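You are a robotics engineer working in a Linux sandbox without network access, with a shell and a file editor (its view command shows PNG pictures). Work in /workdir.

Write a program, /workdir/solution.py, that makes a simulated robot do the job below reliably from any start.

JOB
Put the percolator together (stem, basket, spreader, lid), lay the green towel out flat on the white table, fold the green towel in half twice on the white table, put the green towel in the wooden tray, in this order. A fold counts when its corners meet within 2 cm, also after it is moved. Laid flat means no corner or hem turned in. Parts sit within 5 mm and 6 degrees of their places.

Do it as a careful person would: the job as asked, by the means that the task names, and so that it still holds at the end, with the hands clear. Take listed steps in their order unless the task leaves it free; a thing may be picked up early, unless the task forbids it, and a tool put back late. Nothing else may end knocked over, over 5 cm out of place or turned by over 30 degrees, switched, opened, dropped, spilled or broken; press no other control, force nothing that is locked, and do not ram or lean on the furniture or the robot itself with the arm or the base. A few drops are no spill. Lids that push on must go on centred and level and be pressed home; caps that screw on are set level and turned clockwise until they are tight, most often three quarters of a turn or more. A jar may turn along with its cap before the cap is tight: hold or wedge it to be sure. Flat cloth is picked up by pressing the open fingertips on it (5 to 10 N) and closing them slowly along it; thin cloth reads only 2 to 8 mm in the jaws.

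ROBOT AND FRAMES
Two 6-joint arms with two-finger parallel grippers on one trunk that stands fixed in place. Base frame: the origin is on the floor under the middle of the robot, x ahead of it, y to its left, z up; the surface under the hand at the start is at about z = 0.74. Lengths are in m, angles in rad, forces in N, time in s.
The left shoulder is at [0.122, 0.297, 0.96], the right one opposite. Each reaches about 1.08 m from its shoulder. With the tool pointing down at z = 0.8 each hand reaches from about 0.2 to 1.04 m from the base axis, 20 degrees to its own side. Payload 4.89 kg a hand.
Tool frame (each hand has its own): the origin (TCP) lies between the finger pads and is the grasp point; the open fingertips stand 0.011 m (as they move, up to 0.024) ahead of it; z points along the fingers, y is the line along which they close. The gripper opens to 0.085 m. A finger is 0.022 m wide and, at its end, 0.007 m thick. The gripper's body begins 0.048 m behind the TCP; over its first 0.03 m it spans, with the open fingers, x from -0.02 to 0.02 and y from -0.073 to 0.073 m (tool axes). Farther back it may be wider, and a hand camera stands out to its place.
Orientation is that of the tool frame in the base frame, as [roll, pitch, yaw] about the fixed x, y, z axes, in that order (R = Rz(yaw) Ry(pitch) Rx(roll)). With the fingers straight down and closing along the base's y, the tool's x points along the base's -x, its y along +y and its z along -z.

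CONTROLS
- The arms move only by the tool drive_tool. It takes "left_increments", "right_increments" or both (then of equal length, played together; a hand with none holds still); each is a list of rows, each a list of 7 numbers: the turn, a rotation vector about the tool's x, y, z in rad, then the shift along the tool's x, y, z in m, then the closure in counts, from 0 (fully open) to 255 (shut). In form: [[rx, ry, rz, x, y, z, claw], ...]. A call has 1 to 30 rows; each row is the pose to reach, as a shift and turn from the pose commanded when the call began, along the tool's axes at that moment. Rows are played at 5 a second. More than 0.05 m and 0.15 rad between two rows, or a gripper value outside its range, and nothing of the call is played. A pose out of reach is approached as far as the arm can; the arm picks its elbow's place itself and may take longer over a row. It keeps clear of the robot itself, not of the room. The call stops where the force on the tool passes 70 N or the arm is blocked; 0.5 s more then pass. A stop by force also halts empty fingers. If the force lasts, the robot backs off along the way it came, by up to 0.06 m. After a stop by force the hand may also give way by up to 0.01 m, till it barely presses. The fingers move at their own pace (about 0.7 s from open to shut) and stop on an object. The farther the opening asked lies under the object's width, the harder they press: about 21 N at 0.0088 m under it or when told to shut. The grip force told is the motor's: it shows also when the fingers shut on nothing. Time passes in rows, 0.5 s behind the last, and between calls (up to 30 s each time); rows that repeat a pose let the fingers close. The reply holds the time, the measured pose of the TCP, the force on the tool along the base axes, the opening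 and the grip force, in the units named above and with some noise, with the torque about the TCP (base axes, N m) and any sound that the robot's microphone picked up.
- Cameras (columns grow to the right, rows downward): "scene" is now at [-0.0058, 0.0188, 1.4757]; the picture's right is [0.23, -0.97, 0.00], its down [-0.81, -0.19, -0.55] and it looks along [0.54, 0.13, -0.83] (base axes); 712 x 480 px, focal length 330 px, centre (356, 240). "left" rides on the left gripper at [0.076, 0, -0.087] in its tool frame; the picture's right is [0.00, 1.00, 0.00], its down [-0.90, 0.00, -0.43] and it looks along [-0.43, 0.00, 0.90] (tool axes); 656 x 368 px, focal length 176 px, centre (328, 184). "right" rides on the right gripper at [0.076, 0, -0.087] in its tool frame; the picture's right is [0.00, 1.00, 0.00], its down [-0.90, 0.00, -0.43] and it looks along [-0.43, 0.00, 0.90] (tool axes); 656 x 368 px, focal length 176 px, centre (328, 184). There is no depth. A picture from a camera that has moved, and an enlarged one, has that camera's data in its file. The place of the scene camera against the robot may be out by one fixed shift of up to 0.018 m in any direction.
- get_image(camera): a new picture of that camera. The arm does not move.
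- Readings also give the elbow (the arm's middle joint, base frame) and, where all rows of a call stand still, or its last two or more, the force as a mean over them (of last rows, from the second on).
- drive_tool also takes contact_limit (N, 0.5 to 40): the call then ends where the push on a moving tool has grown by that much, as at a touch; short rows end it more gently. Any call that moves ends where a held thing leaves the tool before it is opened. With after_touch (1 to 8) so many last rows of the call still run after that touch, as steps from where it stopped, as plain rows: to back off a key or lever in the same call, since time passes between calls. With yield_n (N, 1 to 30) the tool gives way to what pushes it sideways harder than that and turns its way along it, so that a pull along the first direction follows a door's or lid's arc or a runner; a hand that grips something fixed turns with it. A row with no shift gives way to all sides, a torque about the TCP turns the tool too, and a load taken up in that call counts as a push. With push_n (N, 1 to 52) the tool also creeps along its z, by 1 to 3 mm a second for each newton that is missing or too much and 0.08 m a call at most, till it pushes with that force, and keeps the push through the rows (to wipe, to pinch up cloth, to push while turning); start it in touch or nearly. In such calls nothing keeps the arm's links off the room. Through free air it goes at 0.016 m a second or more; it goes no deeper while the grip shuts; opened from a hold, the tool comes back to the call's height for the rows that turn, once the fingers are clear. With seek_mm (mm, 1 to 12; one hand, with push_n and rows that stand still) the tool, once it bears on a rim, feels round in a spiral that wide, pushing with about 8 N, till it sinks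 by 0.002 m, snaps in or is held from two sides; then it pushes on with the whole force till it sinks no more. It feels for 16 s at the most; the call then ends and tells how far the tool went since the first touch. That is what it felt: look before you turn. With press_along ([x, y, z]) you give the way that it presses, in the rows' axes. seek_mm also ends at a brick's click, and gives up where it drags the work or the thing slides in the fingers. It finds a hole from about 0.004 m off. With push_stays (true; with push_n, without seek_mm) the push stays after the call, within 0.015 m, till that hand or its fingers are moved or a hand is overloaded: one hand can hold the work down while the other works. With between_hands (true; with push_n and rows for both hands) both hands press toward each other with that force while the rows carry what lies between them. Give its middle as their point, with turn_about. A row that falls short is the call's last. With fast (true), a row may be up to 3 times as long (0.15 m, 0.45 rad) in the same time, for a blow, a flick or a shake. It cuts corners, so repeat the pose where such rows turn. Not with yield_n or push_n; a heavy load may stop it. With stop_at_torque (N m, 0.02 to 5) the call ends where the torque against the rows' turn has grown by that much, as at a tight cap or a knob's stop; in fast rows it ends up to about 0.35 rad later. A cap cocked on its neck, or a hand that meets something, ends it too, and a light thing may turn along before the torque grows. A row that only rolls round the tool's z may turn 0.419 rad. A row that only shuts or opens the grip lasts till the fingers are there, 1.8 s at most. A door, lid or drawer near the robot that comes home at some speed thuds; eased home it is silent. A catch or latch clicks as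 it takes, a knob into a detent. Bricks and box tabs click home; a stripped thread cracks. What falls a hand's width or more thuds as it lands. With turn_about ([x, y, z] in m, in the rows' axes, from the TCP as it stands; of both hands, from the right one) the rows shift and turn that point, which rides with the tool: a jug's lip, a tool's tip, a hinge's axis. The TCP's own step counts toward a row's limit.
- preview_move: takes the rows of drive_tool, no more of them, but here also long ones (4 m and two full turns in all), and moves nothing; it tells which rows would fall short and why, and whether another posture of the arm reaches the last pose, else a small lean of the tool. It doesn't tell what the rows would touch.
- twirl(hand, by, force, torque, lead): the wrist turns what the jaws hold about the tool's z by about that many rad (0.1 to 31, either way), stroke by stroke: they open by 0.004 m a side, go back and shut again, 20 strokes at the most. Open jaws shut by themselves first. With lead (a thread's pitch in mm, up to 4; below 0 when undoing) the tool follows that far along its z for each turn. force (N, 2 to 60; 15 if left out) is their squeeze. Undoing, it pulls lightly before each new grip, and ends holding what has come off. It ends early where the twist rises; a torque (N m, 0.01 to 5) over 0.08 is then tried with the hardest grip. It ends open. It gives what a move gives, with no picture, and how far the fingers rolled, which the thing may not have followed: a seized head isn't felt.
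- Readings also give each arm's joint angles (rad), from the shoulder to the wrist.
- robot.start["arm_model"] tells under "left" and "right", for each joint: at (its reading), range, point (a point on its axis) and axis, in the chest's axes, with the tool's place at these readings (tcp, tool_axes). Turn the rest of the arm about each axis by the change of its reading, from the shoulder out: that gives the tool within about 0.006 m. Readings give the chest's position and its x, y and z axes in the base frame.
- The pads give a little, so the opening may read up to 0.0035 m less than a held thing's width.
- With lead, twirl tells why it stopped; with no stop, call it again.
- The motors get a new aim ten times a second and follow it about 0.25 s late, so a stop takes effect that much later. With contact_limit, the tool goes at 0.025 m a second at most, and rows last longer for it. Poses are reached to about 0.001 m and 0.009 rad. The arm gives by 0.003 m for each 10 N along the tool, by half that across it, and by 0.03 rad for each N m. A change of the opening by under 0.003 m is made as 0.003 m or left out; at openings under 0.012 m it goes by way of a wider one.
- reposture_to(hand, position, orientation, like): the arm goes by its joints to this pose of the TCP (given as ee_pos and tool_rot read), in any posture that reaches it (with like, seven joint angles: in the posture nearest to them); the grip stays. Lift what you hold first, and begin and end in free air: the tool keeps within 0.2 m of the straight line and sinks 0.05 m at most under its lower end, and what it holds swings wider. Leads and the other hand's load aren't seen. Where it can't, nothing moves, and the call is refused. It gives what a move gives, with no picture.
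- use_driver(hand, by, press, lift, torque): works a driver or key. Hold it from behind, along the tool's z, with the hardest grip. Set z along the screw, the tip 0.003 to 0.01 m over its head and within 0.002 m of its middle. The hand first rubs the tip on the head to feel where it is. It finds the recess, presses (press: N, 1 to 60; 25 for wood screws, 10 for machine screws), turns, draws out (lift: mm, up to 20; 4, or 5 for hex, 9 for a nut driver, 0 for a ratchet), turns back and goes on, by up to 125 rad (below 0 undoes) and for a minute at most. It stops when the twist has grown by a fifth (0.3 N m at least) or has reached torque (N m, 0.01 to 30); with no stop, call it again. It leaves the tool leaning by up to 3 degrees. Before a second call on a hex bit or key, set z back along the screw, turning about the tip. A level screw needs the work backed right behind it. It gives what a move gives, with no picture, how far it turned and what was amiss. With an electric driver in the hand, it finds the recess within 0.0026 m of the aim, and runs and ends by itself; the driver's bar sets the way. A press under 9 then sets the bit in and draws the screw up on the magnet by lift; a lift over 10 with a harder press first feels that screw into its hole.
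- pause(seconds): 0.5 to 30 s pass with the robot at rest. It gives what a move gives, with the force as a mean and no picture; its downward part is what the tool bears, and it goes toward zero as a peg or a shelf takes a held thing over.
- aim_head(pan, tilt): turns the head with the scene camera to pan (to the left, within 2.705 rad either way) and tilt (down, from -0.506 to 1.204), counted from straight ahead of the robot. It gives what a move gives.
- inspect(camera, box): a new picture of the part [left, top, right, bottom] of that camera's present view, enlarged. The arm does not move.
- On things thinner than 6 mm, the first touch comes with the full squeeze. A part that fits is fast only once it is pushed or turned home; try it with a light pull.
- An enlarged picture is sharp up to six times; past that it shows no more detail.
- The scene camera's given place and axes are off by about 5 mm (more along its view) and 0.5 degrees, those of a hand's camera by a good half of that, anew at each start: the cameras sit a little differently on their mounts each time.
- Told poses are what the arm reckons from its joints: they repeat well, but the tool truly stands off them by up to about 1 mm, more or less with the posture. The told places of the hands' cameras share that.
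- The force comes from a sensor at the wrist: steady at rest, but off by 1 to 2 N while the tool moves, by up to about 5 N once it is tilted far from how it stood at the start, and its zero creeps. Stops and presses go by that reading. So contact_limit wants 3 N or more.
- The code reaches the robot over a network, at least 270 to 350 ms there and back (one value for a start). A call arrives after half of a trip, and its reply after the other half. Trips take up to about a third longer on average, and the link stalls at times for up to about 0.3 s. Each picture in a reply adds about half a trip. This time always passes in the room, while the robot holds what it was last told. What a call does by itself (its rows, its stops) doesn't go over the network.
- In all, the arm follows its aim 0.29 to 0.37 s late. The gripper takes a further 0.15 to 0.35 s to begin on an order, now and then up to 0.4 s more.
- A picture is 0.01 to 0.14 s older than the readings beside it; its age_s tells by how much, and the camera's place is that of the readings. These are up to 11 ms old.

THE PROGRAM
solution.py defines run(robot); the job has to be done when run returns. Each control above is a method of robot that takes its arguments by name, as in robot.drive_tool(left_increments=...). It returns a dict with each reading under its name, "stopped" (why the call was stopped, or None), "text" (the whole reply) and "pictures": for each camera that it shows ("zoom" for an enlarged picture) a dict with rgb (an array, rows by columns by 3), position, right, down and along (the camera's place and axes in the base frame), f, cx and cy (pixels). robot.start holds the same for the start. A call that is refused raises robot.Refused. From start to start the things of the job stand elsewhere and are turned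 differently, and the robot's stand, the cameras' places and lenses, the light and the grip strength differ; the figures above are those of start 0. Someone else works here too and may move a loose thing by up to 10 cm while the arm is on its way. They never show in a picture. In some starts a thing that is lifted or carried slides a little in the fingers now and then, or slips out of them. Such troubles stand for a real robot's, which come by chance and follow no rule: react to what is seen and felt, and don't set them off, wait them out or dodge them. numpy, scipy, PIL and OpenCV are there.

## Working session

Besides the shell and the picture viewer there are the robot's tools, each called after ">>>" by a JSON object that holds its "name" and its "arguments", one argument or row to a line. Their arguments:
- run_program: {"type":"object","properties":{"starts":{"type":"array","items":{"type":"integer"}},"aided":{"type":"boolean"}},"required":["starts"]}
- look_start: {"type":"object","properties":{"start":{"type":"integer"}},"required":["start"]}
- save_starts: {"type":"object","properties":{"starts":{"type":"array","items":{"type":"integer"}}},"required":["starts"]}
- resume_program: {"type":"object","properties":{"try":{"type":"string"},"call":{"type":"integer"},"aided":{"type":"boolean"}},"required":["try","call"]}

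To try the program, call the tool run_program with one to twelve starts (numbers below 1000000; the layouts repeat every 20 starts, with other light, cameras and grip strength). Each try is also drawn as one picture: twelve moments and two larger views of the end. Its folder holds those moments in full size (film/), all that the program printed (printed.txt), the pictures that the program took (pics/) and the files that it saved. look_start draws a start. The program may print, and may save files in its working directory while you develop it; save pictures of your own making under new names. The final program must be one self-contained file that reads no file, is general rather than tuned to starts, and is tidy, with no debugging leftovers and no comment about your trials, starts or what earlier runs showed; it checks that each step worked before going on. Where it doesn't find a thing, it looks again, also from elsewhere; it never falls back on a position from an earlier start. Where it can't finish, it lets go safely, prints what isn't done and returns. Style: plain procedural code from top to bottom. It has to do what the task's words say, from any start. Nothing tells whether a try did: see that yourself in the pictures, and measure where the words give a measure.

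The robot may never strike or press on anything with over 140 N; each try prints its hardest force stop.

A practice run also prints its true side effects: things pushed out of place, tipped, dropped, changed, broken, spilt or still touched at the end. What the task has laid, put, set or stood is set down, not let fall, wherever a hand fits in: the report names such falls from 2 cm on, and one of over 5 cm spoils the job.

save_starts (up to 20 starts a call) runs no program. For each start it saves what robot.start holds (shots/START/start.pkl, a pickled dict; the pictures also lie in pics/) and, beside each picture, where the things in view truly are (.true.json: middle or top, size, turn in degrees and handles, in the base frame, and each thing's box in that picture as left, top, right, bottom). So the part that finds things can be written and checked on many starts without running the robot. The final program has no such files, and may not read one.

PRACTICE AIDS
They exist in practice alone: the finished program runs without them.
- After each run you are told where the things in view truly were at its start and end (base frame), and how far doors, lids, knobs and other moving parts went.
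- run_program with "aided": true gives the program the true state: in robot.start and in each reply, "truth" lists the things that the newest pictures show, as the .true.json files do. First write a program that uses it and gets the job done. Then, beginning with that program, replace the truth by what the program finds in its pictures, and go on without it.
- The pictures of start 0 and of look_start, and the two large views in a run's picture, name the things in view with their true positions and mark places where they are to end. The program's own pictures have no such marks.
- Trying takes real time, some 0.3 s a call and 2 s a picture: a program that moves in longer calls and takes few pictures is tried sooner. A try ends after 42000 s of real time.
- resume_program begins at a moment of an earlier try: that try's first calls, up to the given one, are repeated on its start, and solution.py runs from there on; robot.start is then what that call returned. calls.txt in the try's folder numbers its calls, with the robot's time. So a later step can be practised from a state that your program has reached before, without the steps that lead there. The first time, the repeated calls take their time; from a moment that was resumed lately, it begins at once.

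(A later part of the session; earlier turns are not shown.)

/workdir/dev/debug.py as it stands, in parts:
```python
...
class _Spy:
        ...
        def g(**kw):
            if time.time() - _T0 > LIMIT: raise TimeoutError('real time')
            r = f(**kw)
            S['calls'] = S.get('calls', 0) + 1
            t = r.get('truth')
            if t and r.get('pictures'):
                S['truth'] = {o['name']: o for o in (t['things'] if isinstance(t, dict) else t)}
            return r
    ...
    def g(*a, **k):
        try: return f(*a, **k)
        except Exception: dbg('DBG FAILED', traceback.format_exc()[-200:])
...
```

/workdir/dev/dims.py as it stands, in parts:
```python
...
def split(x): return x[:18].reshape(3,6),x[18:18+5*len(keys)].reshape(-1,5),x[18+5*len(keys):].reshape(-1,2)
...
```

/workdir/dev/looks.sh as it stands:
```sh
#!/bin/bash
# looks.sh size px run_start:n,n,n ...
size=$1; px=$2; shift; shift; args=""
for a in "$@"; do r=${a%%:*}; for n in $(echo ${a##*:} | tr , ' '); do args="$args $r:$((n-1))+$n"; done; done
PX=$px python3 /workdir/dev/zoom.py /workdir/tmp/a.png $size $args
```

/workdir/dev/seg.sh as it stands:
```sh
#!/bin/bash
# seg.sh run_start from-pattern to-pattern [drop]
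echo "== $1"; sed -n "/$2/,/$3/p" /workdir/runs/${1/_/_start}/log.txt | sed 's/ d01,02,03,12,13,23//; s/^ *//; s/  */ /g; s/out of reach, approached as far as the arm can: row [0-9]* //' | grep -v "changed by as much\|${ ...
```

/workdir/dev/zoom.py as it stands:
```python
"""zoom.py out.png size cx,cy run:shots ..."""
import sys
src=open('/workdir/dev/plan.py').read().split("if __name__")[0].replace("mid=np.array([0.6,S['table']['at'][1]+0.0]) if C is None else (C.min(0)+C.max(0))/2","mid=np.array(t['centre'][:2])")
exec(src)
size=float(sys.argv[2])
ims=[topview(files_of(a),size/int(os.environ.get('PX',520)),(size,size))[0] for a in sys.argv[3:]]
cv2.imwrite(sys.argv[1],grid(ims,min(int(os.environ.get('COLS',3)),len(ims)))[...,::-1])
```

```bash
cd /workdir; W=190 dev/seg.sh 097_148 'LOOK 2' 'LOOK 5' 'zzzz' | head -90
```

```text
== 097_148
237 550/2355 LOOK 2 #50 spread 0.707
237 550/2355 near hem 0.768 [0.5963 0.0058] [0.5338 0.29 ]
237 550/2356 corners #50 0.92 c2:3 0.85 c1:97 0.74 c1:89 0.72 c1:66 0.50 c2:16 0.50 c0:2
237 550/2356 truth [[965,28,745],[678,75,741],[543,254,742],[971,282,741]] open 0.740 top 0.792 (290 478 254 224 358 428)
243 574/2428 pinched (right [0.5647 0.2229 0.7668 0.192 ] 0.0073 9)
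244 576/2441 lay 0.633 end [ 0.925 -0.18 ] way 5.236 margin 0.028
247 587/2518 peek21 hanging [[522,420,780],[621,344,1038],[624,365,1251],[547,344,857]] open 0.100 top 1.266 (286 485 111 214 195 402)
250 597/2583 peek22 laid [[616,212,745],[827,-75,749],[938,-195,747],[742,53,741]] open 0.370 top 0.775 (356 518 202 163 153 316)
252 602/2623 corners #51 0.73 c0:80 0.71 c3:54 0.65 c1:108 0.62 c3:78 0.58 c3:98 0.50 c0:1
252 602/2623 truth [[616,212,745],[827,-75,749],[938,-195,747],[742,53,741]] open 0.370 top 0.775 (356 518 202 163 153 316)
252 602/2623 next {'worth': 0.4828545410090838, 'hand': 'left', 'pose': array([0.6526, 0.1944, 0.7693, 1.3573, 0. , 0. ]), 'point': 2.5280692763407053}
257 618/2749 pinched (left [0.6526 0.1948 0.766 1.3573] 0.0053 8)
260 625/2803 peek23 slack [[521,411,947],[745,129,756],[824,9,933],[601,314,742]] open 0.190 top 0.955 (407 503 240 227 234 423)
261 628/2818 taut 0.500 (2.100 -1.500 -0.600) (-0.100 2.000 -0.100) 0.0023 0.0026
262 628/2822 peek24 taut [[505,431,944],[745,137,776],[834,-6,933],[604,307,760]] open 0.180 top 0.956 (415 547 242 230 221 425)
262 628/2822 lay 0.283 end [0.475 0.14 ] way 3.142 margin 0.035
264 633/2860 peek25 hanging [[793,412,1015],[805,34,842],[799,-123,1007],[804,261,827]] open 0.150 top 1.031 (415 535 241 227 227 424)
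266 638/2908 peek26 laid [[472,409,791],[619,37,757],[478,-122,781],[621,258,759]] open 0.490 top 0.805 (401 531 214 213 221 406)
272 652/3017 corners #52 0.87 c1:21 0.73 c3:15 0.50 c2:46
272 652/3017 truth [[474,409,791],[616,49,757],[395,-88,759],[624,272,758]] open 0.570 top 0.807 (388 504 205 260 223 426)
272 652/3017 next {'worth': 0.8566873039830144, 'hand': 'right', 'pose': array([ 0.6042, 0.0335, 0.7693, -0.9853, 0. , 0. ]), 'point': -0.2605959921392516}
277 669/3151 pinched (right [ 0.6056 0.0345 0.7667 -0.9853] 0.0026 6)
280 675/3205 peek27 slack [[597,410,941],[757,42,930],[701,-31,748],[602,376,750]] open 0.330 top 0.957 (401 492 194 203 409 418)
281 678/3223 taut 0.428 (1.500 -1.800 -0.500) (-0.800 1.600 0.000) 0.0023 0.0026
282 678/3226 peek28 taut [[583,429,945],[763,25,924],[700,-29,748],[610,380,751]] open 0.280 top 0.959 (442 512 201 194 423 418)
282 678/3226 lay 0.213 end [0.475 0.14 ] way 3.142 margin 0.045
284 683/3258 peek29 hanging [[789,372,1021],[818,-62,1002],[794,-89,781],[817,343,790]] open 0.130 top 1.034 (435 519 234 223 457 432)
286 689/3299 peek30 laid [[469,370,796],[499,-63,776],[690,-61,775],[656,367,756]] open 0.740 top 0.809 (434 484 191 191 458 429)
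291 698/3362 corners #53 0.67 c2:8 0.50 c3:23
291 698/3362 truth [[426,370,754],[500,-64,778],[690,-61,776],[656,366,757]] open 0.780 top 0.800 (440 505 230 190 457 428)
291 698/3362 next {'worth': 0.7111850783698481, 'hand': 'left', 'pose': array([ 0.683 , -0.029 , 0.7693, 0.1387, 0. , 0. ]), 'point': -0.6504150399788887}
293 705/3403 stopped: short 0.015 0.030
293 705/3403 pinched (left [ 0.6842 -0.0325 0.7814 0.1446] 0.0479 7)
294 706/3412 stopped: short 0.011 0.020
299 746/3731 pinched (left [ 0.6835 -0.029 0.7651 0.1387] 0.0337 21)
304 755/3784 stopped: short right hand (row 3: the arm would meet the other arm; short by 0.029 m and 0.0 rad) 0.030 0.004
311 766/3803 LOOK 3 #57 spread 0.737
311 766/3803 near hem 0.797 [0.4437 0.0727] [0.4213 0.3558]
311 766/3803 corners #57 0.81 c1:58 0.79 c3:7 0.67 c2:36 0.50 c1:48 0.50 c1:46 0.50 c2:26
311 766/3803 truth [[427,360,760],[482,-53,767],[674,1,773],[662,355,757]] open 0.760 top 0.778 (416 435 235 199 446 354)
317 808/4000 pinched (right [ 0.4474 -0.0553 0.7656 -0.014 ] 0.0353 20)
323 858/4297 pinched (right [ 0.4476 -0.0551 0.7657 -0.014 ] 0.0333 19)
325 861/4311 next False
332 871/4323 LOOK 4 #61 spread 0.689
332 871/4323 near hem 0.798 [0.4416 0.0775] [0.4212 0.3569]
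332 871/4324 corners #61 0.78 c3:7 0.73 c1:43 0.59 c2:46 0.50 c0:8 0.50 c1:35 0.50 c2:36
332 871/4324 truth [[426,361,760],[476,-28,758],[665,44,751],[662,355,756]] open 0.720 top 0.773 (392 397 236 202 425 311)
338 891/4389 pinched (left [0.6618 0.3254 0.7658 0.0666] 0.0023 34)
339 892/4397 lay 1.284 end [0.525 0.44 ] way 1.571 margin 0.031
342 902/4462 peek31 hanging [[535,-130,1036],[532,-265,801],[565,-160,864],[530,-194,1245]] open 0.120 top 1.275 (271 177 218 126 449 384)
345 912/4530 peek32 laid [[520,305,741],[639,1,763],[533,104,741],[528,446,741]] open 0.430 top 0.776 (327 201 141 149 459 342)
347 918/4559 corners #62 0.72 c2:63 0.72 c0:107 0.70 c1:28 0.68 c1:28 0.59 c1:99 0.50 c1:16
347 918/4559 truth [[520,305,741],[639,1,763],[533,104,741],[528,446,741]] open 0.430 top 0.776 (327 201 141 149 459 342)
347 918/4559 next {'worth': 0.6991218270100276, 'hand': 'right', 'pose': array([ 0.6525, 0.0037, 0.7693, -0.7541, 0. , 0. ]), 'point': -1.5708754078366938}
349 923/4588 stopped: short 0.012 0.005
349 923/4588 pinched (right [ 0.6552 0.0042 0.778 -0.7541] 0.0492 8)
350 924/4596 stopped: stopped in row 1 (right hand): the held thing left the tool; the commanded pose is now the measured one 0.009 0.006
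355 935/4691 pinched (right [ 0.653 0.0047 0.7694 -0.7541] 0.0059 25)
358 940/4741 peek33 slack [[543,432,742],[650,75,743],[526,181,741],[611,435,923]] open 0.360 top 0.955 (372 251 193 163 404 323)
359 944/4764 taut 0.550 (1.200 -0.500 -0.300) (1.100 0.300 -4.200) 0.0023 0.0059
360 944/4768 peek34 taut [[557,468,742],[654,112,743],[535,221,741],[598,482,925]] open 0.350 top 0.956 (368 247 188 161 416 325)
360 944/4768 lay 0.314 end [0.475 0.14 ] way 3.142 margin 0.061
362 949/4806 peek35 hanging [[842,426,791],[615,172,743],[627,332,741],[800,415,999]] open 0.280 top 1.030 (344 239 212 160 398 321)
364 954/4859 peek36 laid [[641,505,750],[616,171,743],[623,332,741],[479,418,775]] open 0.380 top 0.806 (335 174 185 161 284 171)
369 963/4907 corners #63 0.77 c1:21 0.75 c1:24 0.50 c2:100
369 963/4907 truth [[640,505,750],[616,171,743],[623,332,741],[456,420,744]] open 0.380 top 0.774 (334 174 202 161 295 188)
369 963/4907 next {'worth': 0.7570299864606065, 'hand': 'left', 'pose': array([ 0.6094, 0.1979, 0.7693, -0.1141, 0. , 0. ]), 'point': -2.426301800918703}
374 978/4990 pinched (left [ 0.6097 0.198 0.7663 -0.1141] 0.0026 39)
377 984/5058 peek37 slack [[628,507,751],[739,375,928],[651,336,764],[490,356,741]] open 0.250 top 0.959 (247 173 204 190 311 163)
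378 990/5102 taut 0.550 (0.700 -0.700 -0.600) (0.100 -0.300 -3.800) 0.0023 0.0059
379 990/5106 peek38 taut [[620,515,750],[775,467,927],[707,383,768],[558,327,741]] open 0.230 top 0.958 (240 159 198 192 318 161)
379 990/5106 lay 0.317 end [0.475 0.14 ] way 3.142 margin 0.049
381 994/5150 peek39 hanging [[678,479,757],[796,411,1005],[744,372,822],[605,350,741]] open 0.180 top 1.034 (282 141 149 194 331 162)
383 1000/5206 peek40 laid [[625,473,751],[475,413,781],[646,391,752],[591,325,741]] open 0.210 top 0.809 (164 84 152 174 150 86)
388 1009/5286 corners #64 0.58 c3:24 0.55 c2:83 0.50 c2:54
388 1009/5286 truth [[625,473,751],[475,413,781],[646,391,752],[591,325,741]] open 0.210 top 0.809 (164 84 152 174 150 86)
388 1009/5286 next None
397 1022/5344 LOOK 5 #68 spread 0.175
```

View /workdir/runs/097_start148/film.png

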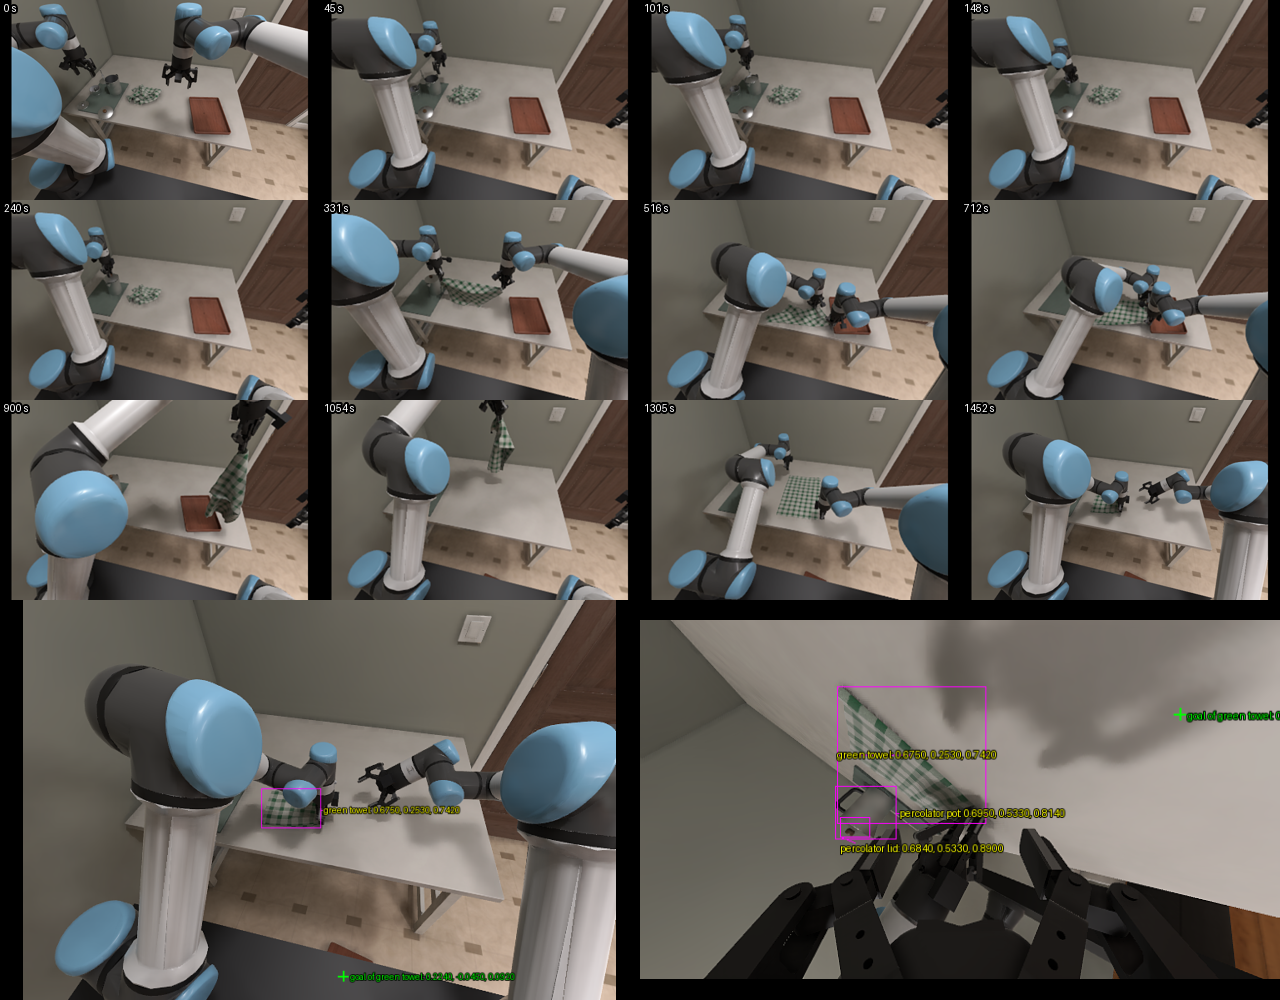

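```bash
cd /workdir; COLS=4 dev/looks.sh 0.56 380 097_147:50,55,59,63 097_149:43,47,51,55 097_154:48,52 097_145:52 097_153:64
```

```text
(no output)
```

View /workdir/tmp/a.png

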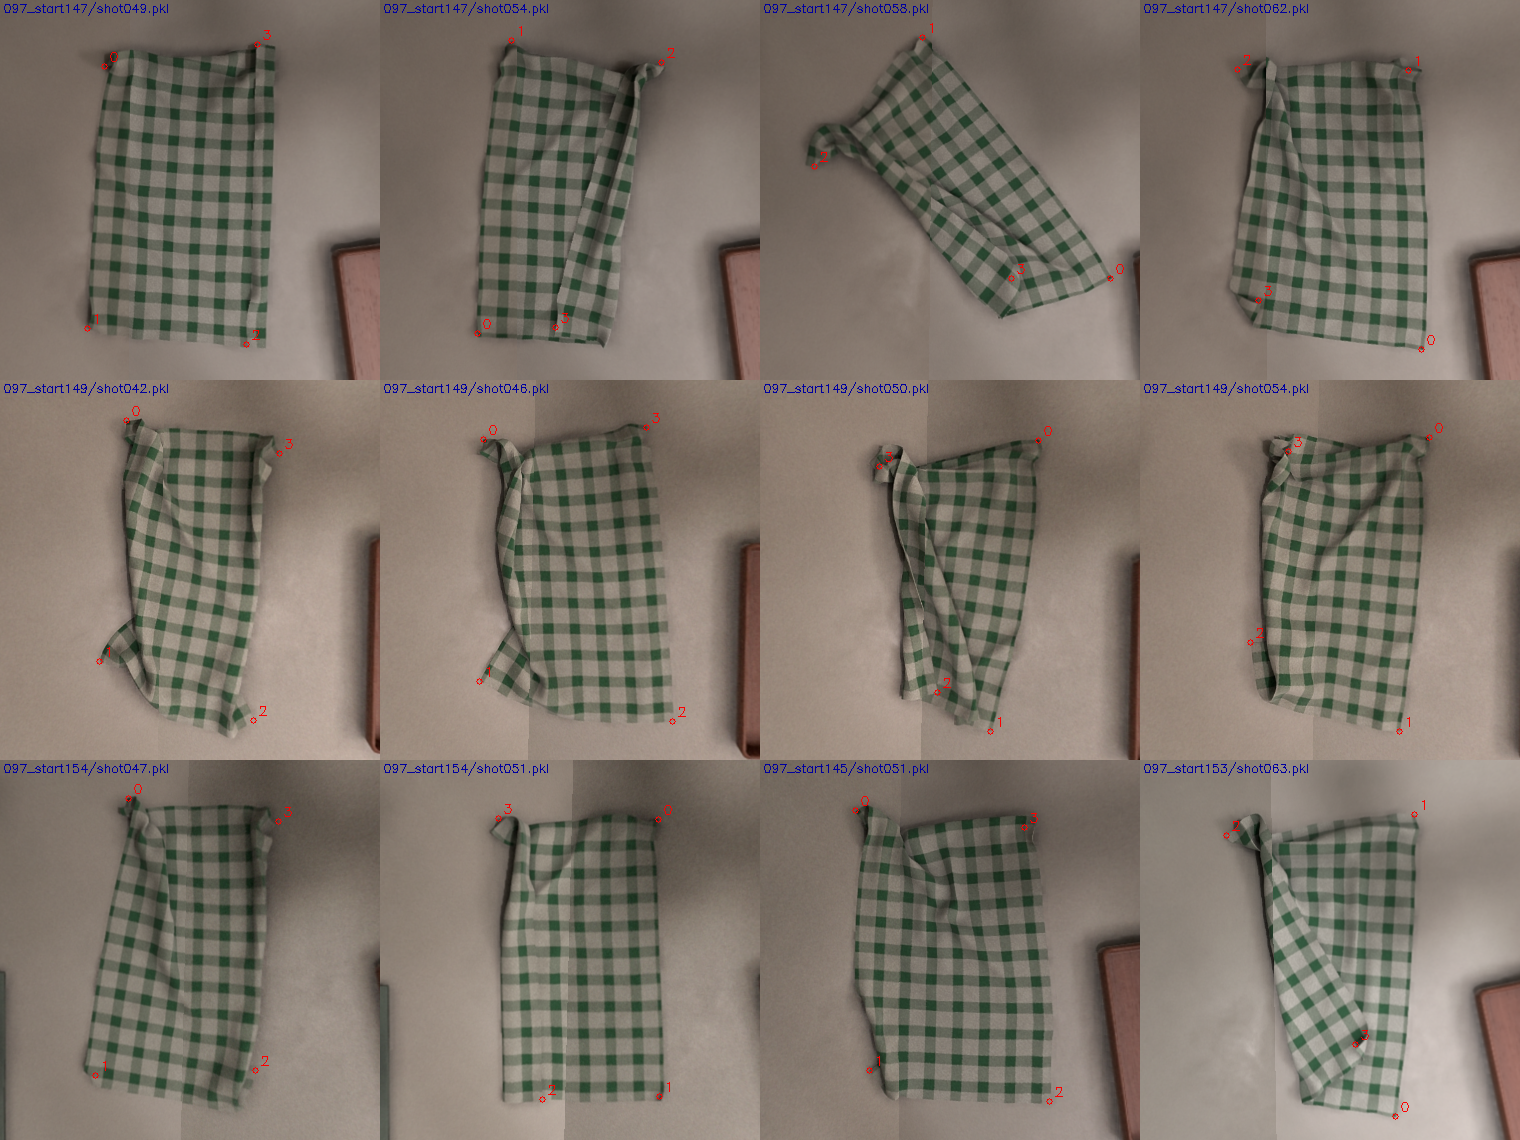

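```bash
cd /workdir; cat src/d_cloth_seeing.py; W=170 dev/seg.sh 097_153 'FLAT' 'CARRY' 'zzzz' | grep -E 'truth|FLAT|FOLDED|more|far end|peek' | head -40
```

```text
# ---------------------------------------------------------------- seeing the towel
# The towel is checked. Along two of its hems runs the edge of a green stripe; the other two are white.

LONG, SHORT, PERIOD, STRIPE = 0.459, 0.301, 0.04, 0.017
GREEN_HEM, WHITE_HEM = -0.003, 0.02  # from such a hem to the middle of the nearest stripe
FLAT, HALVED, QUARTERED = np.array([[LONG, SHORT], [0.298, 0.225], [0.225, 0.148]])
CELL = 0.002


def clear_of_things(xy):
    """How far points lie inside the bare part of the table."""
    return np.minimum(inset(S['table'], xy), -np.maximum(inset(S['board'], xy), inset(S['tray'], xy)))


def dye_map(pics, z=TABLE + 0.002):
    """A map of the towel's dye, each cell from the camera most nearly over it: 0 for white, 0.6 in a stripe, 1 where stripes cross."""
    dye, slant = 0.0, np.inf
    for pic in pics:
        rgb, seen, xy = plan_view(pic, S['table']['at'], TABLE_SIZE, CELL, z)
        seen &= inset(S['board'], xy) < -0.008
        r, g, b = np.log(rgb + 6).transpose(2, 0, 1)
        hue = 1.6 * g - r - 0.6 * b
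        hue = np.maximum(seen * (hue - np.median(hue[seen] if seen.any() else hue)), -0.03).astype(np.float32)
        ground = cv2.blur(cv2.morphologyEx(cv2.blur(hue, (5, 5)), cv2.MORPH_OPEN, np.ones((27, 27))), (15, 15))
        here_slant = np.where(seen, np.linalg.norm(xy - pic['position'][:2], axis=2), np.inf)
        dye, slant = np.where(here_slant < slant, hue - ground, dye), np.minimum(here_slant, slant)
    full = max(0.4, np.percentile(dye[dye > 0.1], 90)) if np.any(dye > 0.1) else 1.0
    dye = np.interp(dye / full, [0.06, 0.18, 0.35, 0.85], [0, 0.6, 0.7, 1]).astype(np.float32)
    _, patch = cv2.connectedComponents(cv2.dilate((dye > 0.4).astype(np.uint8), np.ones((11, 11))))
    crossings = np.bincount(patch[dye > 0.9], minlength=patch.max() + 1)
    dye *= crossings[patch] > max(30, 0.1 * crossings.max())
    covered = cv2.morphologyEx((dye > 0.35).astype(np.uint8), cv2.MORPH_CLOSE, cv2.getStructuringElement(cv2.MORPH_ELLIPSE, (19, 19)))
    return {'dye': dye, 'known': np.isfinite(slant), 'xy': xy, 'points': xy[dye > 0.45], 'spread': covered.sum() * CELL ** 2 / (LONG * SHORT)}


def dye_at(cloth, xy, layer='dye'):
    return sample(np.asarray(cloth[layer], np.float32), ((xy - cloth['xy'][0, 0]) / CELL + 0.5)[..., ::-1])


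def weave(a, b, firsts):
    """The dye at distances a and b inside two hems."""
    sa, sb = [np.clip((STRIPE / 2 - np.abs((t - first + PERIOD / 2) % PERIOD - PERIOD / 2)) / 0.004 + 0.5, 0, 1) for t, first in zip((a, b), firsts)]
    return (np.clip(np.minimum(a, b) / 0.004 + 0.5, 0, 1) * (0.6 * (sa + sb) - 0.2 * sa * sb)).astype(np.float32)


def find_corners(cloth, least=0.55):
    """Corners that lie open on the table, best first. Seen from a corner, the cloth lies left of its first hem."""
    points = cloth['points']
    if len(points) < 20:
        return []
    t = np.arange(-14, 29) * CELL
    a, b = np.meshgrid(t, t, indexing='ij')
    weight = (np.exp(-(a * a + b * b) / (2 * 0.03 ** 2)) * np.where(np.minimum(a, b) < 0, 2, 1)).astype(np.float32)
    models = [weave(a, b, (i, j)) for i in (GREEN_HEM, WHITE_HEM) for j in (GREEN_HEM, WHITE_HEM)]
    rough = []
    for turn in np.radians(np.arange(0, 360, 6)):
        U = np.array([heading(turn), perp(heading(turn))])
        spans = [np.arange(along.min() - 0.06, along.max() + 0.07, CELL) for along in (points @ U.T).T]
        grid = np.dstack(np.meshgrid(*spans, indexing='ij')) @ U
        dye = dye_at(cloth, grid)
        power = cv2.matchTemplate(dye * dye, weight, cv2.TM_CCORR)
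        for kind, model in enumerate(models):
            score = (2 * cv2.matchTemplate(dye, weight * model, cv2.TM_CCORR) - power) / (weight * model ** 2).sum()
            rows, cols = np.nonzero((score == cv2.dilate(score, np.ones((15, 15)))) & (score > 0.25))
            rough += [(score[r, c], kind, grid[r + 14, c + 14], turn) for r, c in zip(rows, cols)]
    tried, found = [], []
    for rigid, kind, at, turn in sorted(rough, key=lambda r: -r[0]):
        if len(tried) < 30 and all(k != kind or apart(at, p) > 0.012 for k, p in tried):
            tried.append((kind, at))
            scale = np.sqrt(weight / (weight * models[kind] ** 2).sum())

            def misses(x):
                u, v = x[4] * heading(x[2]), x[5] * heading(x[3])
                gaps = scale * (dye_at(cloth, at + 0.03 * x[:2] + a[..., None] * u + b[..., None] * v) - models[kind])
                return np.append(gaps, 0.35 * np.array([x[3] - x[2] - QUARTER, x[4] - 1, x[5] - 1, 2 * max(0, x[4] - 1), 2 * max(0, x[5] - 1)]))
            best = least_squares(lambda x: misses(x + [-1, -1, turn - 1, turn + QUARTER - 1, 0, 0]), np.ones(6), diff_step=0.02, max_nfev=12)
            x = best.x + [-1, -1, turn - 1, turn + QUARTER - 1, 0, 0]
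            found.append({'at': at + 0.03 * x[:2], 'hems': [heading(x[2]), heading(x[3])], 'score': 0.6 * (1 - 2 * best.cost) + 0.4 * rigid})
    corners = []
    for corner in sorted(found, key=lambda c: -c['score']):
        seen = dye_at(cloth, corner['at'] + 0.015 * np.mgrid[-1:2, -1:2].T, 'known').mean() > 0.85
        if seen and corner['score'] > least and all(apart(corner['at'], c['at']) > 0.035 for c in corners):
            corners.append(corner)
    return corners


def far_tip(cloth, origin):
    """The cloth's farthest end from a point, told like a corner; for where no corner lies open."""
    points = cloth['points']
    end = points[np.linalg.norm(points - origin, axis=1).argmax()]
    inward = bearing(points[np.linalg.norm(points - end, axis=1) < 0.06].mean(0) - end)
    return {'at': end, 'hems': [heading(inward - 0.4), heading(inward + 0.4)], 'score': 0.5}


def soft(image, width):
    return cv2.GaussianBlur(np.asarray(image, np.float32), (0, 0), width / CELL)


def whole_weaves(size):
    """The four ways that the towel can look when it lies in this size, with a border of 2 cm."""
    a, b = np.meshgrid(*[np.arange(-0.02, side + 0.021, CELL) for side in size], indexing='ij')
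    within = np.clip(np.minimum(size[0] - a, size[1] - b) / 0.004 + 0.5, 0, 1).astype(np.float32)
    return [within * weave(a, b, (i, j)) for i in (GREEN_HEM, size[0] - GREEN_HEM) for j in (GREEN_HEM, size[1] - GREEN_HEM)]


def fit_sheet(cloth):
    """Lays the whole towel's weave onto the map. Gives its rectangle, with its 'corners', counter-clockwise from the near right
    one, and the 'flaws' at twenty points along the hem from each of them: over 1 where something is turned in."""
    middle, _, rough = cv2.minAreaRect(cloth['points'].astype(np.float32))
    wide = np.dstack(np.meshgrid(*[np.arange(-0.08, size + 0.081, CELL) - size / 2 for size in (LONG, SHORT)], indexing='ij'))
    models, best = whole_weaves(FLAT), (-1,)
    for turn in wrap(2 * np.radians(rough + np.add.outer([0, 90], np.arange(-12, 13, 2)))).ravel() / 2:
        U = np.array([heading(turn), perp(heading(turn))])
        grid = middle + 0.985 * wide @ U
        for model in models:
            _, score, _, (col, row) = cv2.minMaxLoc(cv2.matchTemplate(dye_at(cloth, grid), model, cv2.TM_CCOEFF_NORMED))
            best = max(best, (score, model, U, grid[row:row + model.shape[0], col:col + model.shape[1]]), key=lambda t: t[0])
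    _, model, U, place = best
    slopes = np.gradient(soft(model, 0.004), CELL)
    for width in np.geomspace(0.07, 0.018, 16):
        gap = soft(model - dye_at(cloth, place), 0.004)
        place = place + np.dstack([soft(g * gap, width) / (soft(g * g, width) + 60) for g in slopes]) @ U
    dye = dye_at(cloth, place)
    found = np.minimum(cv2.dilate(dye, np.ones((3, 3))), model)
    ends = np.array([[0, 0], [LONG, 0], [LONG, SHORT], [0, SHORT]])
    rim = ends[:, None] + np.linspace(0, 1, 21)[:-1, None] * (np.roll(ends, -1, 0) - ends)[:, None]
    cells = ((rim + 0.02) / CELL + 0.5)[..., ::-1]
    tips, hems = [sample(1 - (soft(found, width) + 0.005) / (soft(model, width) + 0.005), cells) for width in (0.006, 0.011)]
    rim = sample(place.astype(np.float32), cells)
    short = np.array([LONG, SHORT] * 2) - np.linalg.norm(np.roll(rim[:, 0], -1, 0) - rim[:, 0], axis=1)
    flaws = np.maximum(hems / 0.55, np.maximum(short, np.roll(short, 1))[:, None] / 0.025 * (np.arange(20) == 0))
    flaws[:, 0] = np.maximum(flaws[:, 0], tips[:, 0] / 0.68)
    dbg_sheet(rim, tips, hems, short)
    return {'at': rim[::2, 10].mean(0), 'turn': bearing(rim[2, 10] - rim[0, 10]) - QUARTER, 'size': FLAT, 'corners': rim[:, 0], 'flaws': flaws, 'cloth': cloth}


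def find_end(cloth, size, at, turn, cells):
    """Finds the last cells of an end of the towel, lying in this size, that faces about this way, with its hem's middle near a point.
    Gives that middle, the ways outward and to the left, as long as the cloth lies stretched, and how well it fits."""
    local = np.dstack(np.meshgrid(np.arange(-0.02, size[0] + 0.021, CELL)[-cells:] - size[0], np.arange(-0.02, size[1] + 0.021, CELL) - size[1] / 2, indexing='ij'))
    wide, models, best = np.pad(local, ((25, 25), (25, 25), (0, 0)), 'reflect', reflect_type='odd'), whole_weaves(size), (-1,)
    for t in turn + np.radians(np.arange(-16, 17, 2)):
        for U in (np.array([0.985 * heading(t), stretched * perp(heading(t))]) for stretched in (0.94, 0.985)):
            for model in models:
                _, score, _, (col, row) = cv2.minMaxLoc(cv2.matchTemplate(dye_at(cloth, at + wide @ U), model[-cells:], cv2.TM_CCOEFF_NORMED))
                best = max(best, (score, at + (np.array([row, col]) - 25) * CELL @ U, U, model[-cells:]), key=lambda b: b[0])
    _, at, U, model = best

    def changed(x):
        return at + 0.05 * (x[:2] - 1), U + 0.4 * (x[2:].reshape(2, 2) - 1)

    def misses(x):
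        middle, ways = changed(x)
        return soft((dye_at(cloth, middle + local @ ways) - model) * dye_at(cloth, at + local @ U, 'known'), 0.003).ravel()
    at, U = changed(least_squares(misses, np.ones(6), diff_step=0.01, max_nfev=15).x)
    return at, U[0], U[1], np.corrcoef(dye_at(cloth, at + local @ U).ravel(), model.ravel())[0, 1]
501 1192/6050 FLAT [[526,-106,741],[976,-97,741],[982,192,743],[530,183,744]] open 0.990 top 0.750 (450 544 289 289 526 452)
515 1230/6144 peek64 traced [[531,-96,765],[970,-99,741],[979,193,743],[543,143,741]] open 0.950 top 0.775 (439 533 240 292 490 438)
523 1252/6236 peek65 traced [[530,-96,778],[968,-99,741],[979,192,743],[539,179,743]] open 0.980 top 0.778 (439 534 277 291 511 440)
526 1258/6269 far end #84 [0.8292 0.0529] 0.001 -0.016 0.945 (0.430 0.429) (0.100 -0.135)
526 1258/6269 truth [[559,-95,947],[824,-93,741],[830,197,743],[546,177,930]] open 0.600 top 0.947 (335 447 272 290 431 340)
528 1265/6300 peek66 down [[805,-96,779],[825,-93,741],[836,195,743],[786,177,765]] open 0.500 top 0.779 (43 294 274 288 273 57)
533 1276/6320 truth [[828,-98,747],[826,-95,741],[836,196,745],[820,186,758]] open 0.500 top 0.758 (7 294 284 291 281 22)
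543 1304/6411 truth [[796,319,747],[794,315,741],[504,292,745],[515,278,757]] open 0.510 top 0.757 (7 293 284 290 281 21)
551 1322/6454 peek67 pinched [[795,317,747],[793,314,741],[501,284,745],[513,271,757]] open 0.490 top 0.760 (7 295 285 293 283 21)
554 1331/6494 peek68 traced [[794,317,747],[792,314,741],[501,278,745],[513,264,758]] open 0.480 top 0.769 (7 295 286 293 283 22)
559 1338/6533 peek69 shut [[793,318,747],[791,315,741],[500,277,745],[513,263,758]] open 0.490 top 0.768 (7 295 285 293 283 23)
564 1349/6587 truth [[793,318,747],[791,314,741],[500,280,745],[513,266,758]] open 0.500 top 0.771 (7 295 285 293 282 23)
568 1360/6641 peek70 traced [[791,316,747],[789,313,741],[506,278,766],[515,264,760]] open 0.490 top 0.781 (7 288 281 286 278 17)
571 1364/6668 far end #97 [0.8069 0.2068] 0.175 0.142 0.929 (0.272 0.280) (0.101 -0.065)
571 1364/6668 truth [[788,316,747],[787,313,741],[623,293,878],[629,279,869]] open 0.310 top 0.885 (6 211 203 214 206 17)
571 1364/6668 more {'left': array([-0.0052, -0.0005]), 'right': array([0.0053, 0.0005])} held [0.0153 0.0382]
573 1370/6700 peek71 down [[801,315,742],[800,312,741],[776,311,779],[775,297,768]] open 0.260 top 0.779 (3 44 40 44 39 17)
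580 1385/6745 truth [[800,316,743],[799,313,741],[792,316,763],[795,298,744]] open 0.260 top 0.763 (3 21 18 23 15 26)
580 1385/6745 FOLDED [[800,316,743],[799,313,741],[792,316,763],[795,298,744]] open 0.260 top 0.763 (3 21 18 23 15 26)
```

```bash
cd /workdir; awk '$1>=500 && $1<=593' runs/097_start140/log.txt | sed 's/  */ /g' | grep -v truth | cut -c1-200; sed -n 526,540p runs/097_start140/calls.txt | cut -c1-200
```

```text
500 1194/5222 corners #127 0.93 c0:2 0.63 c0:124 0.62 c1:124 0.61 c3:74 0.58 c1:74 0.56 c1:101
500 1194/5222 next {'worth': 0.9248221684991985, 'hand': 'left', 'pose': array([0.4968, 0.1267, 0.7693, 0.6494, 0. , 0. ]), 'point': 2.976607231501777}
505 1208/5338 pinched (left [0.4979 0.1285 0.7651 0.6494] 0.0022 26)
508 1214/5374 peek40 slack [[323,224,925],[644,141,741],[792,103,920],[463,175,741]] open 0.220 top 0.955 d01,02,03,12,13,23 (379 484 236 235 184 381)
509 1217/5395 stopped: stopped in row 7 (right hand): the force on the tool changed by as much as was asked; the commanded pose now lies on the row's line, as far along as t 0.030 0.056
509 1217/5395 taut 0.488 (2.000 -0.300 0.100) (-2.700 1.300 0.000) 0.0022 0.0022
510 1217/5400 peek41 taut [[303,230,924],[621,120,741],[812,98,920],[476,195,746]] open 0.190 top 0.955 d01,02,03,12,13,23 (383 525 250 262 163 390)
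510 1217/5402 lay 0.310 end [0.55 0.02] way 4.712 margin 0.026
512 1223/5448 peek42 hanging [[300,334,1001],[635,344,804],[810,363,1021],[467,347,816]] open 0.190 top 1.032 d01,02,03,12,13,23 (388 511 249 279 168 399)
514 1229/5496 peek43 laid [[300,14,774],[638,198,741],[816,22,767],[470,210,741]] open 0.500 top 0.805 d01,02,03,12,13,23 (386 516 261 251 168 394)
519 1238/5551 corners #128 0.95 c1:3 0.94 c3:1 0.73 c2:30 0.73 c0:110 0.72 c2:239 0.71 c2:90
519 1238/5551 next {'worth': 1.0269254710330697, 'hand': 'right', 'pose': array([ 0.4525, 0.1802, 0.7683, -0.7987, -0.1953, 0.2006]), 'point': 1.583645938537466}
524 1255/5627 pinched (right [ 0.4538 0.1812 0.7676 -0.7987] 0.0081 6)
525 1257/5637 next False
528 1262/5654 stopped: short left hand out of reach, approached as far as the arm can: row 1 (row 1: the arm would meet the other arm; short by 0.004 m and 0.0 rad) 0.067 0.004
529 1264/5655 stopped: short left hand out of reach, approached as far as the arm can: row 1 (row 1: the arm would meet the other arm; short by 0.031 m and 0.0 rad) 0.001 0.004
530 1265/5657 stopped: short left hand out of reach, approached as far as the arm can: row 3 (row 3: the arm would meet the other arm; short by 0.021 m and 0.0 rad) 0.391 0.773
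533 1268/5660 stopped: short left hand out of reach, approached as far as the arm can: row 1 (row 1: the arm would meet the other arm; short by 0.013 m and 0.0 rad) 0.287 0.773
535 1268/5661 LOOK 4 #132 spread 0.423
535 1268/5662 corners #132 0.77 c2:237 0.76 c0:97 0.69 c3:2 0.59 c2:162 0.50 c0:38 0.50 c0:45
536 1271/5664 stopped: short left hand out of reach, approached as far as the arm can: row 1 (row 1: the arm would meet the other arm; short by 0.014 m and 0.0 rad) 0.451 1.599
537 1273/5665 stopped: short right hand out of reach, approached as far as the arm can: row 5 (row 5: the arm would meet the other arm; short by 0.013 m and 0.105 rad) 0.222 1.381
537 1273/5665 next False
543 1283/5674 LOOK 5 #136 spread 0.538
543 1283/5675 corners #136 0.92 c1:0 0.75 c3:3 0.73 c2:238 0.73 c0:92 0.50 c0:5 0.50 c0:38
549 1306/5726 pinched (right [ 0.6152 0.169 0.7657 -0.9994] 0.0052 3)
550 1308/5736 lay 0.416 end [0.925 0. ] way -0.262 margin 0.026
553 1318/5781 peek44 hanging [[254,194,859],[316,174,1244],[217,101,1061],[298,170,811]] open 0.100 top 1.276 d01,02,03,12,13,23 (390 225 69 220 433 271)
556 1328/5824 peek45 laid [[567,176,741],[937,1,741],[767,83,785],[497,34,741]] open 0.420 top 0.785 d01,02,03,12,13,23 (409 224 158 193 441 277)
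558 1334/5851 corners #137 0.92 c0:0 0.89 c2:57 0.73 c3:1 0.59 c2:128 0.57 c1:24 0.50 c3:2
558 1334/5851 next {'worth': 0.7258337434331941, 'hand': 'left', 'pose': array([0.5188, 0.0056, 0.7693, 0.3728, 0. , 0. ]), 'point': 2.6722543310793765}
563 1351/5935 pinched (left [0.519 0.0048 0.765 0.3728] 0.0041 4)
566 1357/5965 peek46 slack [[435,179,741],[763,165,924],[693,231,788],[348,163,921]] open 0.240 top 0.956 d01,02,03,12,13,23 (375 267 200 166 415 375)
567 1361/5982 stopped: stopped in row 12 (right hand): the force on the tool changed by as much as was asked; the commanded pose now lies on the row's line, as far along as 0.019 0.053
567 1361/5982 taut 0.510 (1.800 0.600 -0.600) (-3.700 -0.800 0.800) 0.0041 0.0022
568 1361/5985 peek47 taut [[456,196,765],[812,167,926],[683,241,860],[295,166,921]] open 0.210 top 0.960 d01,02,03,12,13,23 (391 250 226 162 517 399)
568 1361/5986 lay 0.319 end [0.55 0.02] way 4.712 margin 0.025
570 1367/6013 peek48 hanging [[452,368,832],[807,354,1010],[685,425,933],[301,337,998]] open 0.220 top 1.036 d01,02,03,12,13,23 (397 260 226 160 506 399)
572 1373/6041 peek49 laid [[448,192,741],[805,24,775],[711,122,741],[300,19,770]] open 0.390 top 0.809 d01,02,03,12,13,23 (396 272 229 139 505 424)
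577 1382/6074 corners #138 0.93 c0:0 0.83 c2:56 0.74 c3:52 0.73 c1:42 0.72 c1:37 0.69 c3:138
577 1382/6074 next {'worth': 0.9337455948871319, 'hand': 'right', 'pose': array([0.4381, 0.173 , 0.7693, 0.9568, 0. , 0. ]), 'point': 1.7365720939379352}
578 1386/6088 stopped: short right hand out of reach, approached as far as the arm can: row 12 (row 12: the arm would meet the other arm; short by 0.014 m and 0.122 rad) 0.128 1.136
581 1391/6098 stopped: short left hand out of reach, approached as far as the arm can: row 1 (row 1: the arm would meet the other arm; short by 0.033 m and 0.0 rad) 0.101 0.011
582 1392/6099 stopped: short left hand out of reach, approached as far as the arm can: row 1 (row 1: the arm would meet the other arm; short by 0.024 m and 0.0 rad) 0.047 0.011
583 1394/6101 stopped: short left hand out of reach, approached as far as the arm can: row 1 (row 1: the arm would meet the other arm; short by 0.037 m and 0.0 rad) 0.349 1.389
586 1397/6104 stopped: short left hand out of reach, approached as far as the arm can: row 1 (row 1: the arm would meet the other arm; short by 0.018 m and 0.0 rad) 0.041 0.001
593 1412/6117 LOOK 6 #144 spread 0.457
593 1412/6117 corners #144 0.93 c0:2 0.79 c2:61 0.72 c1:40 0.71 c1:130 0.50 c3:14 0.50 c1:31
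526 1258.7 s drive_tool
527 1261.3 s drive_tool
528 1262.5 s drive_tool
529 1263.7 s drive_tool
530 1265.4 s drive_tool
531 1265.8 s inspect
532 1266.4 s inspect
533 1268.0 s drive_tool
534 1268.3 s inspect
535 1268.9 s inspect
536 1271.2 s drive_tool
537 1273.2 s drive_tool
538 1279.3 s drive_tool
539 1279.7 s inspect
540 1280.3 s inspect
```

```bash
cd /workdir; cat > dev/stages.py <<'E'
import sys,glob,re
import numpy as np
for d in sorted(glob.glob('/workdir/runs/%s_*'%sys.argv[1])):
    if sys.argv[2:] and d.split('start')[1] not in sys.argv[2:]: continue
    o=[]; prev=''; half=False
    for l in open(d+'/log.txt'):
        m=re.search(r'(\S+) +(\[\[.*\]\]) open',l)
        if m:
            c=np.array(eval(m[2])); tag=m[1]
            if tag=='truth' and ' pack ' in prev and half: tag='HALF'; half=False
            if tag=='FLAT':
                half=True
                near=np.argsort(c[:,0]); N=sorted(near[:2],key=lambda i:c[i,1]); F=sorted(near[2:],key=lambda i:c[i,1]); order=[F[0],N[0],N[1],F[1]]
                o.append('FR,NR,NL,FL=c%d%d%d%d'%tuple(order))
            if tag.isupper():
                c=c[order]; g=lambda i,j:int(round(np.linalg.norm(c[i]-c[j])))
                o.append('%s z%s '%(tag,','.join(str(z-741) for z in c[:,2]))+('' if tag=='FLAT' else 'g%d,%d'%(g(0,1),g(2,3)) + ('' if tag[:4]=='HALF' else ',%d,%d max%d'%(g(1,2),g(0,3),max(g(i,j) for i in range(4) for j in range(4))))))
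        prev=l
    print(d.split('start')[1],' | '.join(o))
E
python3 dev/stages.py 097; python3 dev/stages.py 092; cat dev/debug.py | head -120
```

```text
140 FR,NR,NL,FL=c3210 | FLAT z2,5,1,0  | HALF z0,1,2,0 g2,7 | FOLDED z0,1,3,4 g2,6,6,4 max7
141 FR,NR,NL,FL=c3210 | FLAT z0,2,0,0  | HALF z0,0,6,0 g7,6 | FOLDED z0,0,1,7 g8,7,4,10 max10 | AWAY z5,6,7,12 g4,9,4,7 max9
143 FR,NR,NL,FL=c3210 | FLAT z2,4,16,1  | HALF z0,1,2,0 g5,4 | FOLDED z0,1,9,11 g5,2,9,13 max13
145 FR,NR,NL,FL=c3210 | FLAT z7,0,22,6  | HALF z3,6,6,5 g7,3 | FOLDED z2,4,6,6 g5,5,5,12 max12 | AWAY z7,10,11,12 g4,6,3,9 max9
147 
148 FR,NR,NL,FL=c3210 | FLAT z0,0,0,3  | HALF z0,3,16,4 g8,19
149 FR,NR,NL,FL=c0123 | FLAT z1,2,0,7  | HALF z0,1,8,6 g5,2 | FOLDED z0,2,3,4 g5,3,1,6 max6 | AWAY z5,7,8,10 g4,7,2,6 max8
150 FR,NR,NL,FL=c3210 | FLAT z2,0,0,2  | HALF z2,3,12,2 g9,12 | FOLDED z1,4,4,17 g8,17,10,19 max19 | AWAY z6,8,9,18 g5,16,6,15 max16
153 FR,NR,NL,FL=c1032 | FLAT z0,0,3,2  | HALF z0,6,17,4 g7,23 | FOLDED z0,2,3,22 g4,26,19,23 max26
154 FR,NR,NL,FL=c0123 | FLAT z4,8,0,0  | HALF z2,1,6,0 g5,8 | FOLDED z0,0,5,16 g6,14,6,18 max18 | AWAY z5,6,9,19 g5,15,4,17 max17
158 FR,NR,NL,FL=c3210 | FLAT z2,0,0,0  | HALF z0,3,2,0 g6,8 | FOLDED z0,3,5,13 g7,9,4,16 max16 | AWAY z5,8,10,19 g5,10,3,14 max14
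159 FR,NR,NL,FL=c3210 | FLAT z2,7,0,0  | HALF z0,1,19,0 g5,27 | FOLDED z0,1,3,19 g4,17,8,19 max19 | AWAY z5,6,8,23 g4,15,10,19 max20
112 FR,NR,NL,FL=c3210 | FLAT z2,0,2,0  | HALF z0,1,3,0 g4,4
113 FR,NR,NL,FL=c3210 | FLAT z2,0,0,0  | HALF z0,1,5,0 g6,6
114 
115 FR,NR,NL,FL=c3210 | FLAT z2,0,8,0  | HALF z0,2,1,0 g8,2
116 FR,NR,NL,FL=c3210 | FLAT z0,0,0,1  | HALF z0,3,5,1 g5,4
117 FR,NR,NL,FL=c2301 | FLAT z2,3,1,2  | HALF z1,1,2,1 g8,4 | FOLDED z1,2,8,8 g9,4,12,9 max14
119 FR,NR,NL,FL=c3210 | FLAT z2,0,0,0  | HALF z1,3,4,0 g3,4
120 FR,NR,NL,FL=c3210 | FLAT z6,5,0,0  | HALF z0,2,10,0 g3,10
123 
128 FR,NR,NL,FL=c3210 | FLAT z0,5,0,0  | HALF z0,0,2,0 g3,2
129 
130 FR,NR,NL,FL=c2301 | FLAT z0,0,1,6  | HALF z0,4,2,1 g7,4

import pickle, time, traceback
np.set_printoptions(precision=4, suppress=True, linewidth=200, legacy='1.25')
_T0 = time.time()
LIMIT = 7000
NAMES = {'pot': 'percolator pot', 'stem': 'pump stem', 'basket': 'coffee basket', 'spreader': 'spreader disc', 'lid': 'percolator lid'}
def _fmt(a):
    if isinstance(a, (float, np.floating)): return '%.3f' % a
    if isinstance(a, (tuple, list)): return '(' + ' '.join(_fmt(x) for x in a) + ')'
    return str(a)
def dbg(*a):
    with open('log.txt', 'a') as f:
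        f.write('%3d %4.0f/%d ' % (S.get('calls', 0), S['last'].get('clock', 0), time.time() - _T0) + ' '.join(_fmt(x) for x in a) + '\n')
def truth():
    return S.get('truth', {})
def dbg_picture(pic):
    S['n'] = S.get('n', 0) + 1
    pickle.dump({'pic': pic, 'truth': truth(), 'asked': dict(S['asked']), 'call': S.get('calls', 0), 'S': {k: S[k] for k in ('table', 'board', 'tray', 'mount', 'pot') if k in S}}, open('shot%03d.pkl' % S['n'], 'wb'))
def dbg_part(tag, name, place, share):
    t = truth().get(NAMES[name])
    e = ''
    if t:
        e = 'err %s tilt %.1f/%d' % (np.round(1000 * (point_on(place, PARTS[name]['top'] / 2) - t['centre'] + ([0.0105, 0, 0] if name == 'pot' else 0)), 1), math.degrees(math.atan(np.hypot(*place[3:5]))), t['tilt'])
    dbg(tag, name, '#%d' % S['n'], place[:5], share, e)
def dbg_furniture():
    S.setdefault('furn', {}).update({k: v for k, v in truth().items() if k in FURN.values()})
    dbg('furniture', *[(k, S[k]['score'], S[k]['at'], S[k]['turn'], 'err', np.round(1000 * (S[k]['at'] - S['furn'][n].get('top', S['furn'][n].get('centre'))[:2])) if n in S['furn'] else '?') for k, n in FURN.items()])
def dbg_scene(tag):
    if not S.get('peek', True): return
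    r = S['robot'].inspect(camera='scene', box=[200, 40, 620, 323])
    S['k'] = S.get('k', 0) + 1
    cv2.imwrite('peek%02d_%s.png' % (S['k'], tag), r['pictures']['zoom']['rgb'][..., ::-1])
    dbg_towel('    peek%02d %s' % (S['k'], tag))
def dbg_towel(tag):
    t = truth().get('green towel')
    if t:
        C = np.array(t['own_corners'])
        dbg(tag, str(np.round(C * 1000).astype(int).tolist()).replace(' ', ''), 'open', t['lies_open'], 'top', t['top_z'], 'd01,02,03,12,13,23', [int(1000 * apart(C[i], C[j])) for i in range(4) for j in range(i + 1, 4)])
def dbg_corners(cloth, corners):
    t = truth().get('green towel')
    C = np.array(t['own_corners'])[:, :2] if t else np.zeros((1, 2))
    dbg('  corners #%d' % S['n'], *['%.2f c%d:%d' % (c['score'], np.linalg.norm(C - c['at'], axis=1).argmin(), 1000 * np.linalg.norm(C - c['at'], axis=1).min()) for c in corners[:6]])
    dbg_towel('    truth')
def dbg_sheet(rim, tips, hems, short):
    t = truth().get('green towel')
    C = np.array(t['own_corners']) if t else np.zeros((4, 3))
    d = np.linalg.norm(rim[:, :1] - C[None, :, :2], axis=2)
    dbg('  sheet', ' '.join('c%d:%2d z%2d b%.2f h%.2f s%2d |' % (d[i].argmin(), 1000 * d[i].min(), 1000 * C[d[i].argmin(), 2] - 740, tips[i, 0], hems[i].max(), 1000 * short[i]) for i in range(4)), t and t['lies_open'], t and t['top_z'])
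def dbg_pack(corners, lengths, spread):
    dbg('  pack #%d' % S['n'], np.round(lengths.T.ravel() * 1000), 'fill', spread * LONG * SHORT / np.prod(lengths.mean(0)))
    dbg_towel('    truth')
def dbg_snap(hand, tag):
    snap(hand, tip(hand), 0.09, tag)
def dbg_pinched(hands):
    dbg('  pinched', *[(h, here(h)[:4], '%.4f' % opening(h), '%.0f' % S['last'][h + '_grip_force']) for h in hands])
    if S.get('more'):
        picture('left', tip('left'), 0.05); dbg_towel('   ')
FURN = {'table': 'white table', 'board': 'draining board', 'tray': 'linen tray'}
class _Spy:
    def __init__(self, robot):
        self._r = robot; self.start = robot.start; self.Refused = robot.Refused
    def __getattr__(self, k):
        f = getattr(self._r, k)
        def g(**kw):
            if time.time() - _T0 > LIMIT: raise TimeoutError('real time')
            r = f(**kw)
            S['calls'] = S.get('calls', 0) + 1
            t = r.get('truth')
            if t and r.get('pictures'):
                S['truth'] = {o['name']: o for o in (t['things'] if isinstance(t, dict) else t)}
            return r
        return g
def _safe(f):
    def g(*a, **k):
        try: return f(*a, **k)
        except Exception: dbg('DBG FAILED', traceback.format_exc()[-200:])
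    return g
for _k in [k for k in globals() if k.startswith('dbg_')]: globals()[_k] = _safe(globals()[_k])
_run = run
def run(robot):
    try:
        _run(_Spy(robot))
    except Exception:
        dbg(" | ".join(traceback.format_exc().strip().split("\n")[-4:]))
        print(traceback.format_exc()[-150:])
    dbg('real time %.0f' % (time.time() - _T0))
def restore(robot):
    S.update(robot=robot, lens={}, mount={h: np.zeros(6) for h in HANDS})
    S['last'] = robot.pause(seconds=0.5)
    S['asked'] = {h: measured(h) for h in HANDS}
    S['width'] = {h: opening(h) if opening(h) > 0.012 else 0.0 for h in HANDS}
    for h in HANDS:
        pic, q = robot.get_image(camera=h)['pictures'][h], measured(h)
        R = axes(q)
        S['lens'][h] = dict(pic, position=R.T @ (pic['position'] - q[:3]), **{k: R.T @ pic[k] for k in ('right', 'down', 'along')})
    S.update(S0); S['assembled'] = True
    find_work_place()
def true_corners():
    return np.array(truth()['green towel']['own_corners'])
def snap(hand, at, radius, tag):
    p = picture(hand, np.asarray(at, float), radius)
    S['k'] = S.get('k', 0) + 1
    cv2.imwrite('peek%02d_%s.png' % (S['k'], tag), p['rgb'][..., ::-1])
    dbg_towel('    peek%02d %s' % (S['k'], tag))
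```

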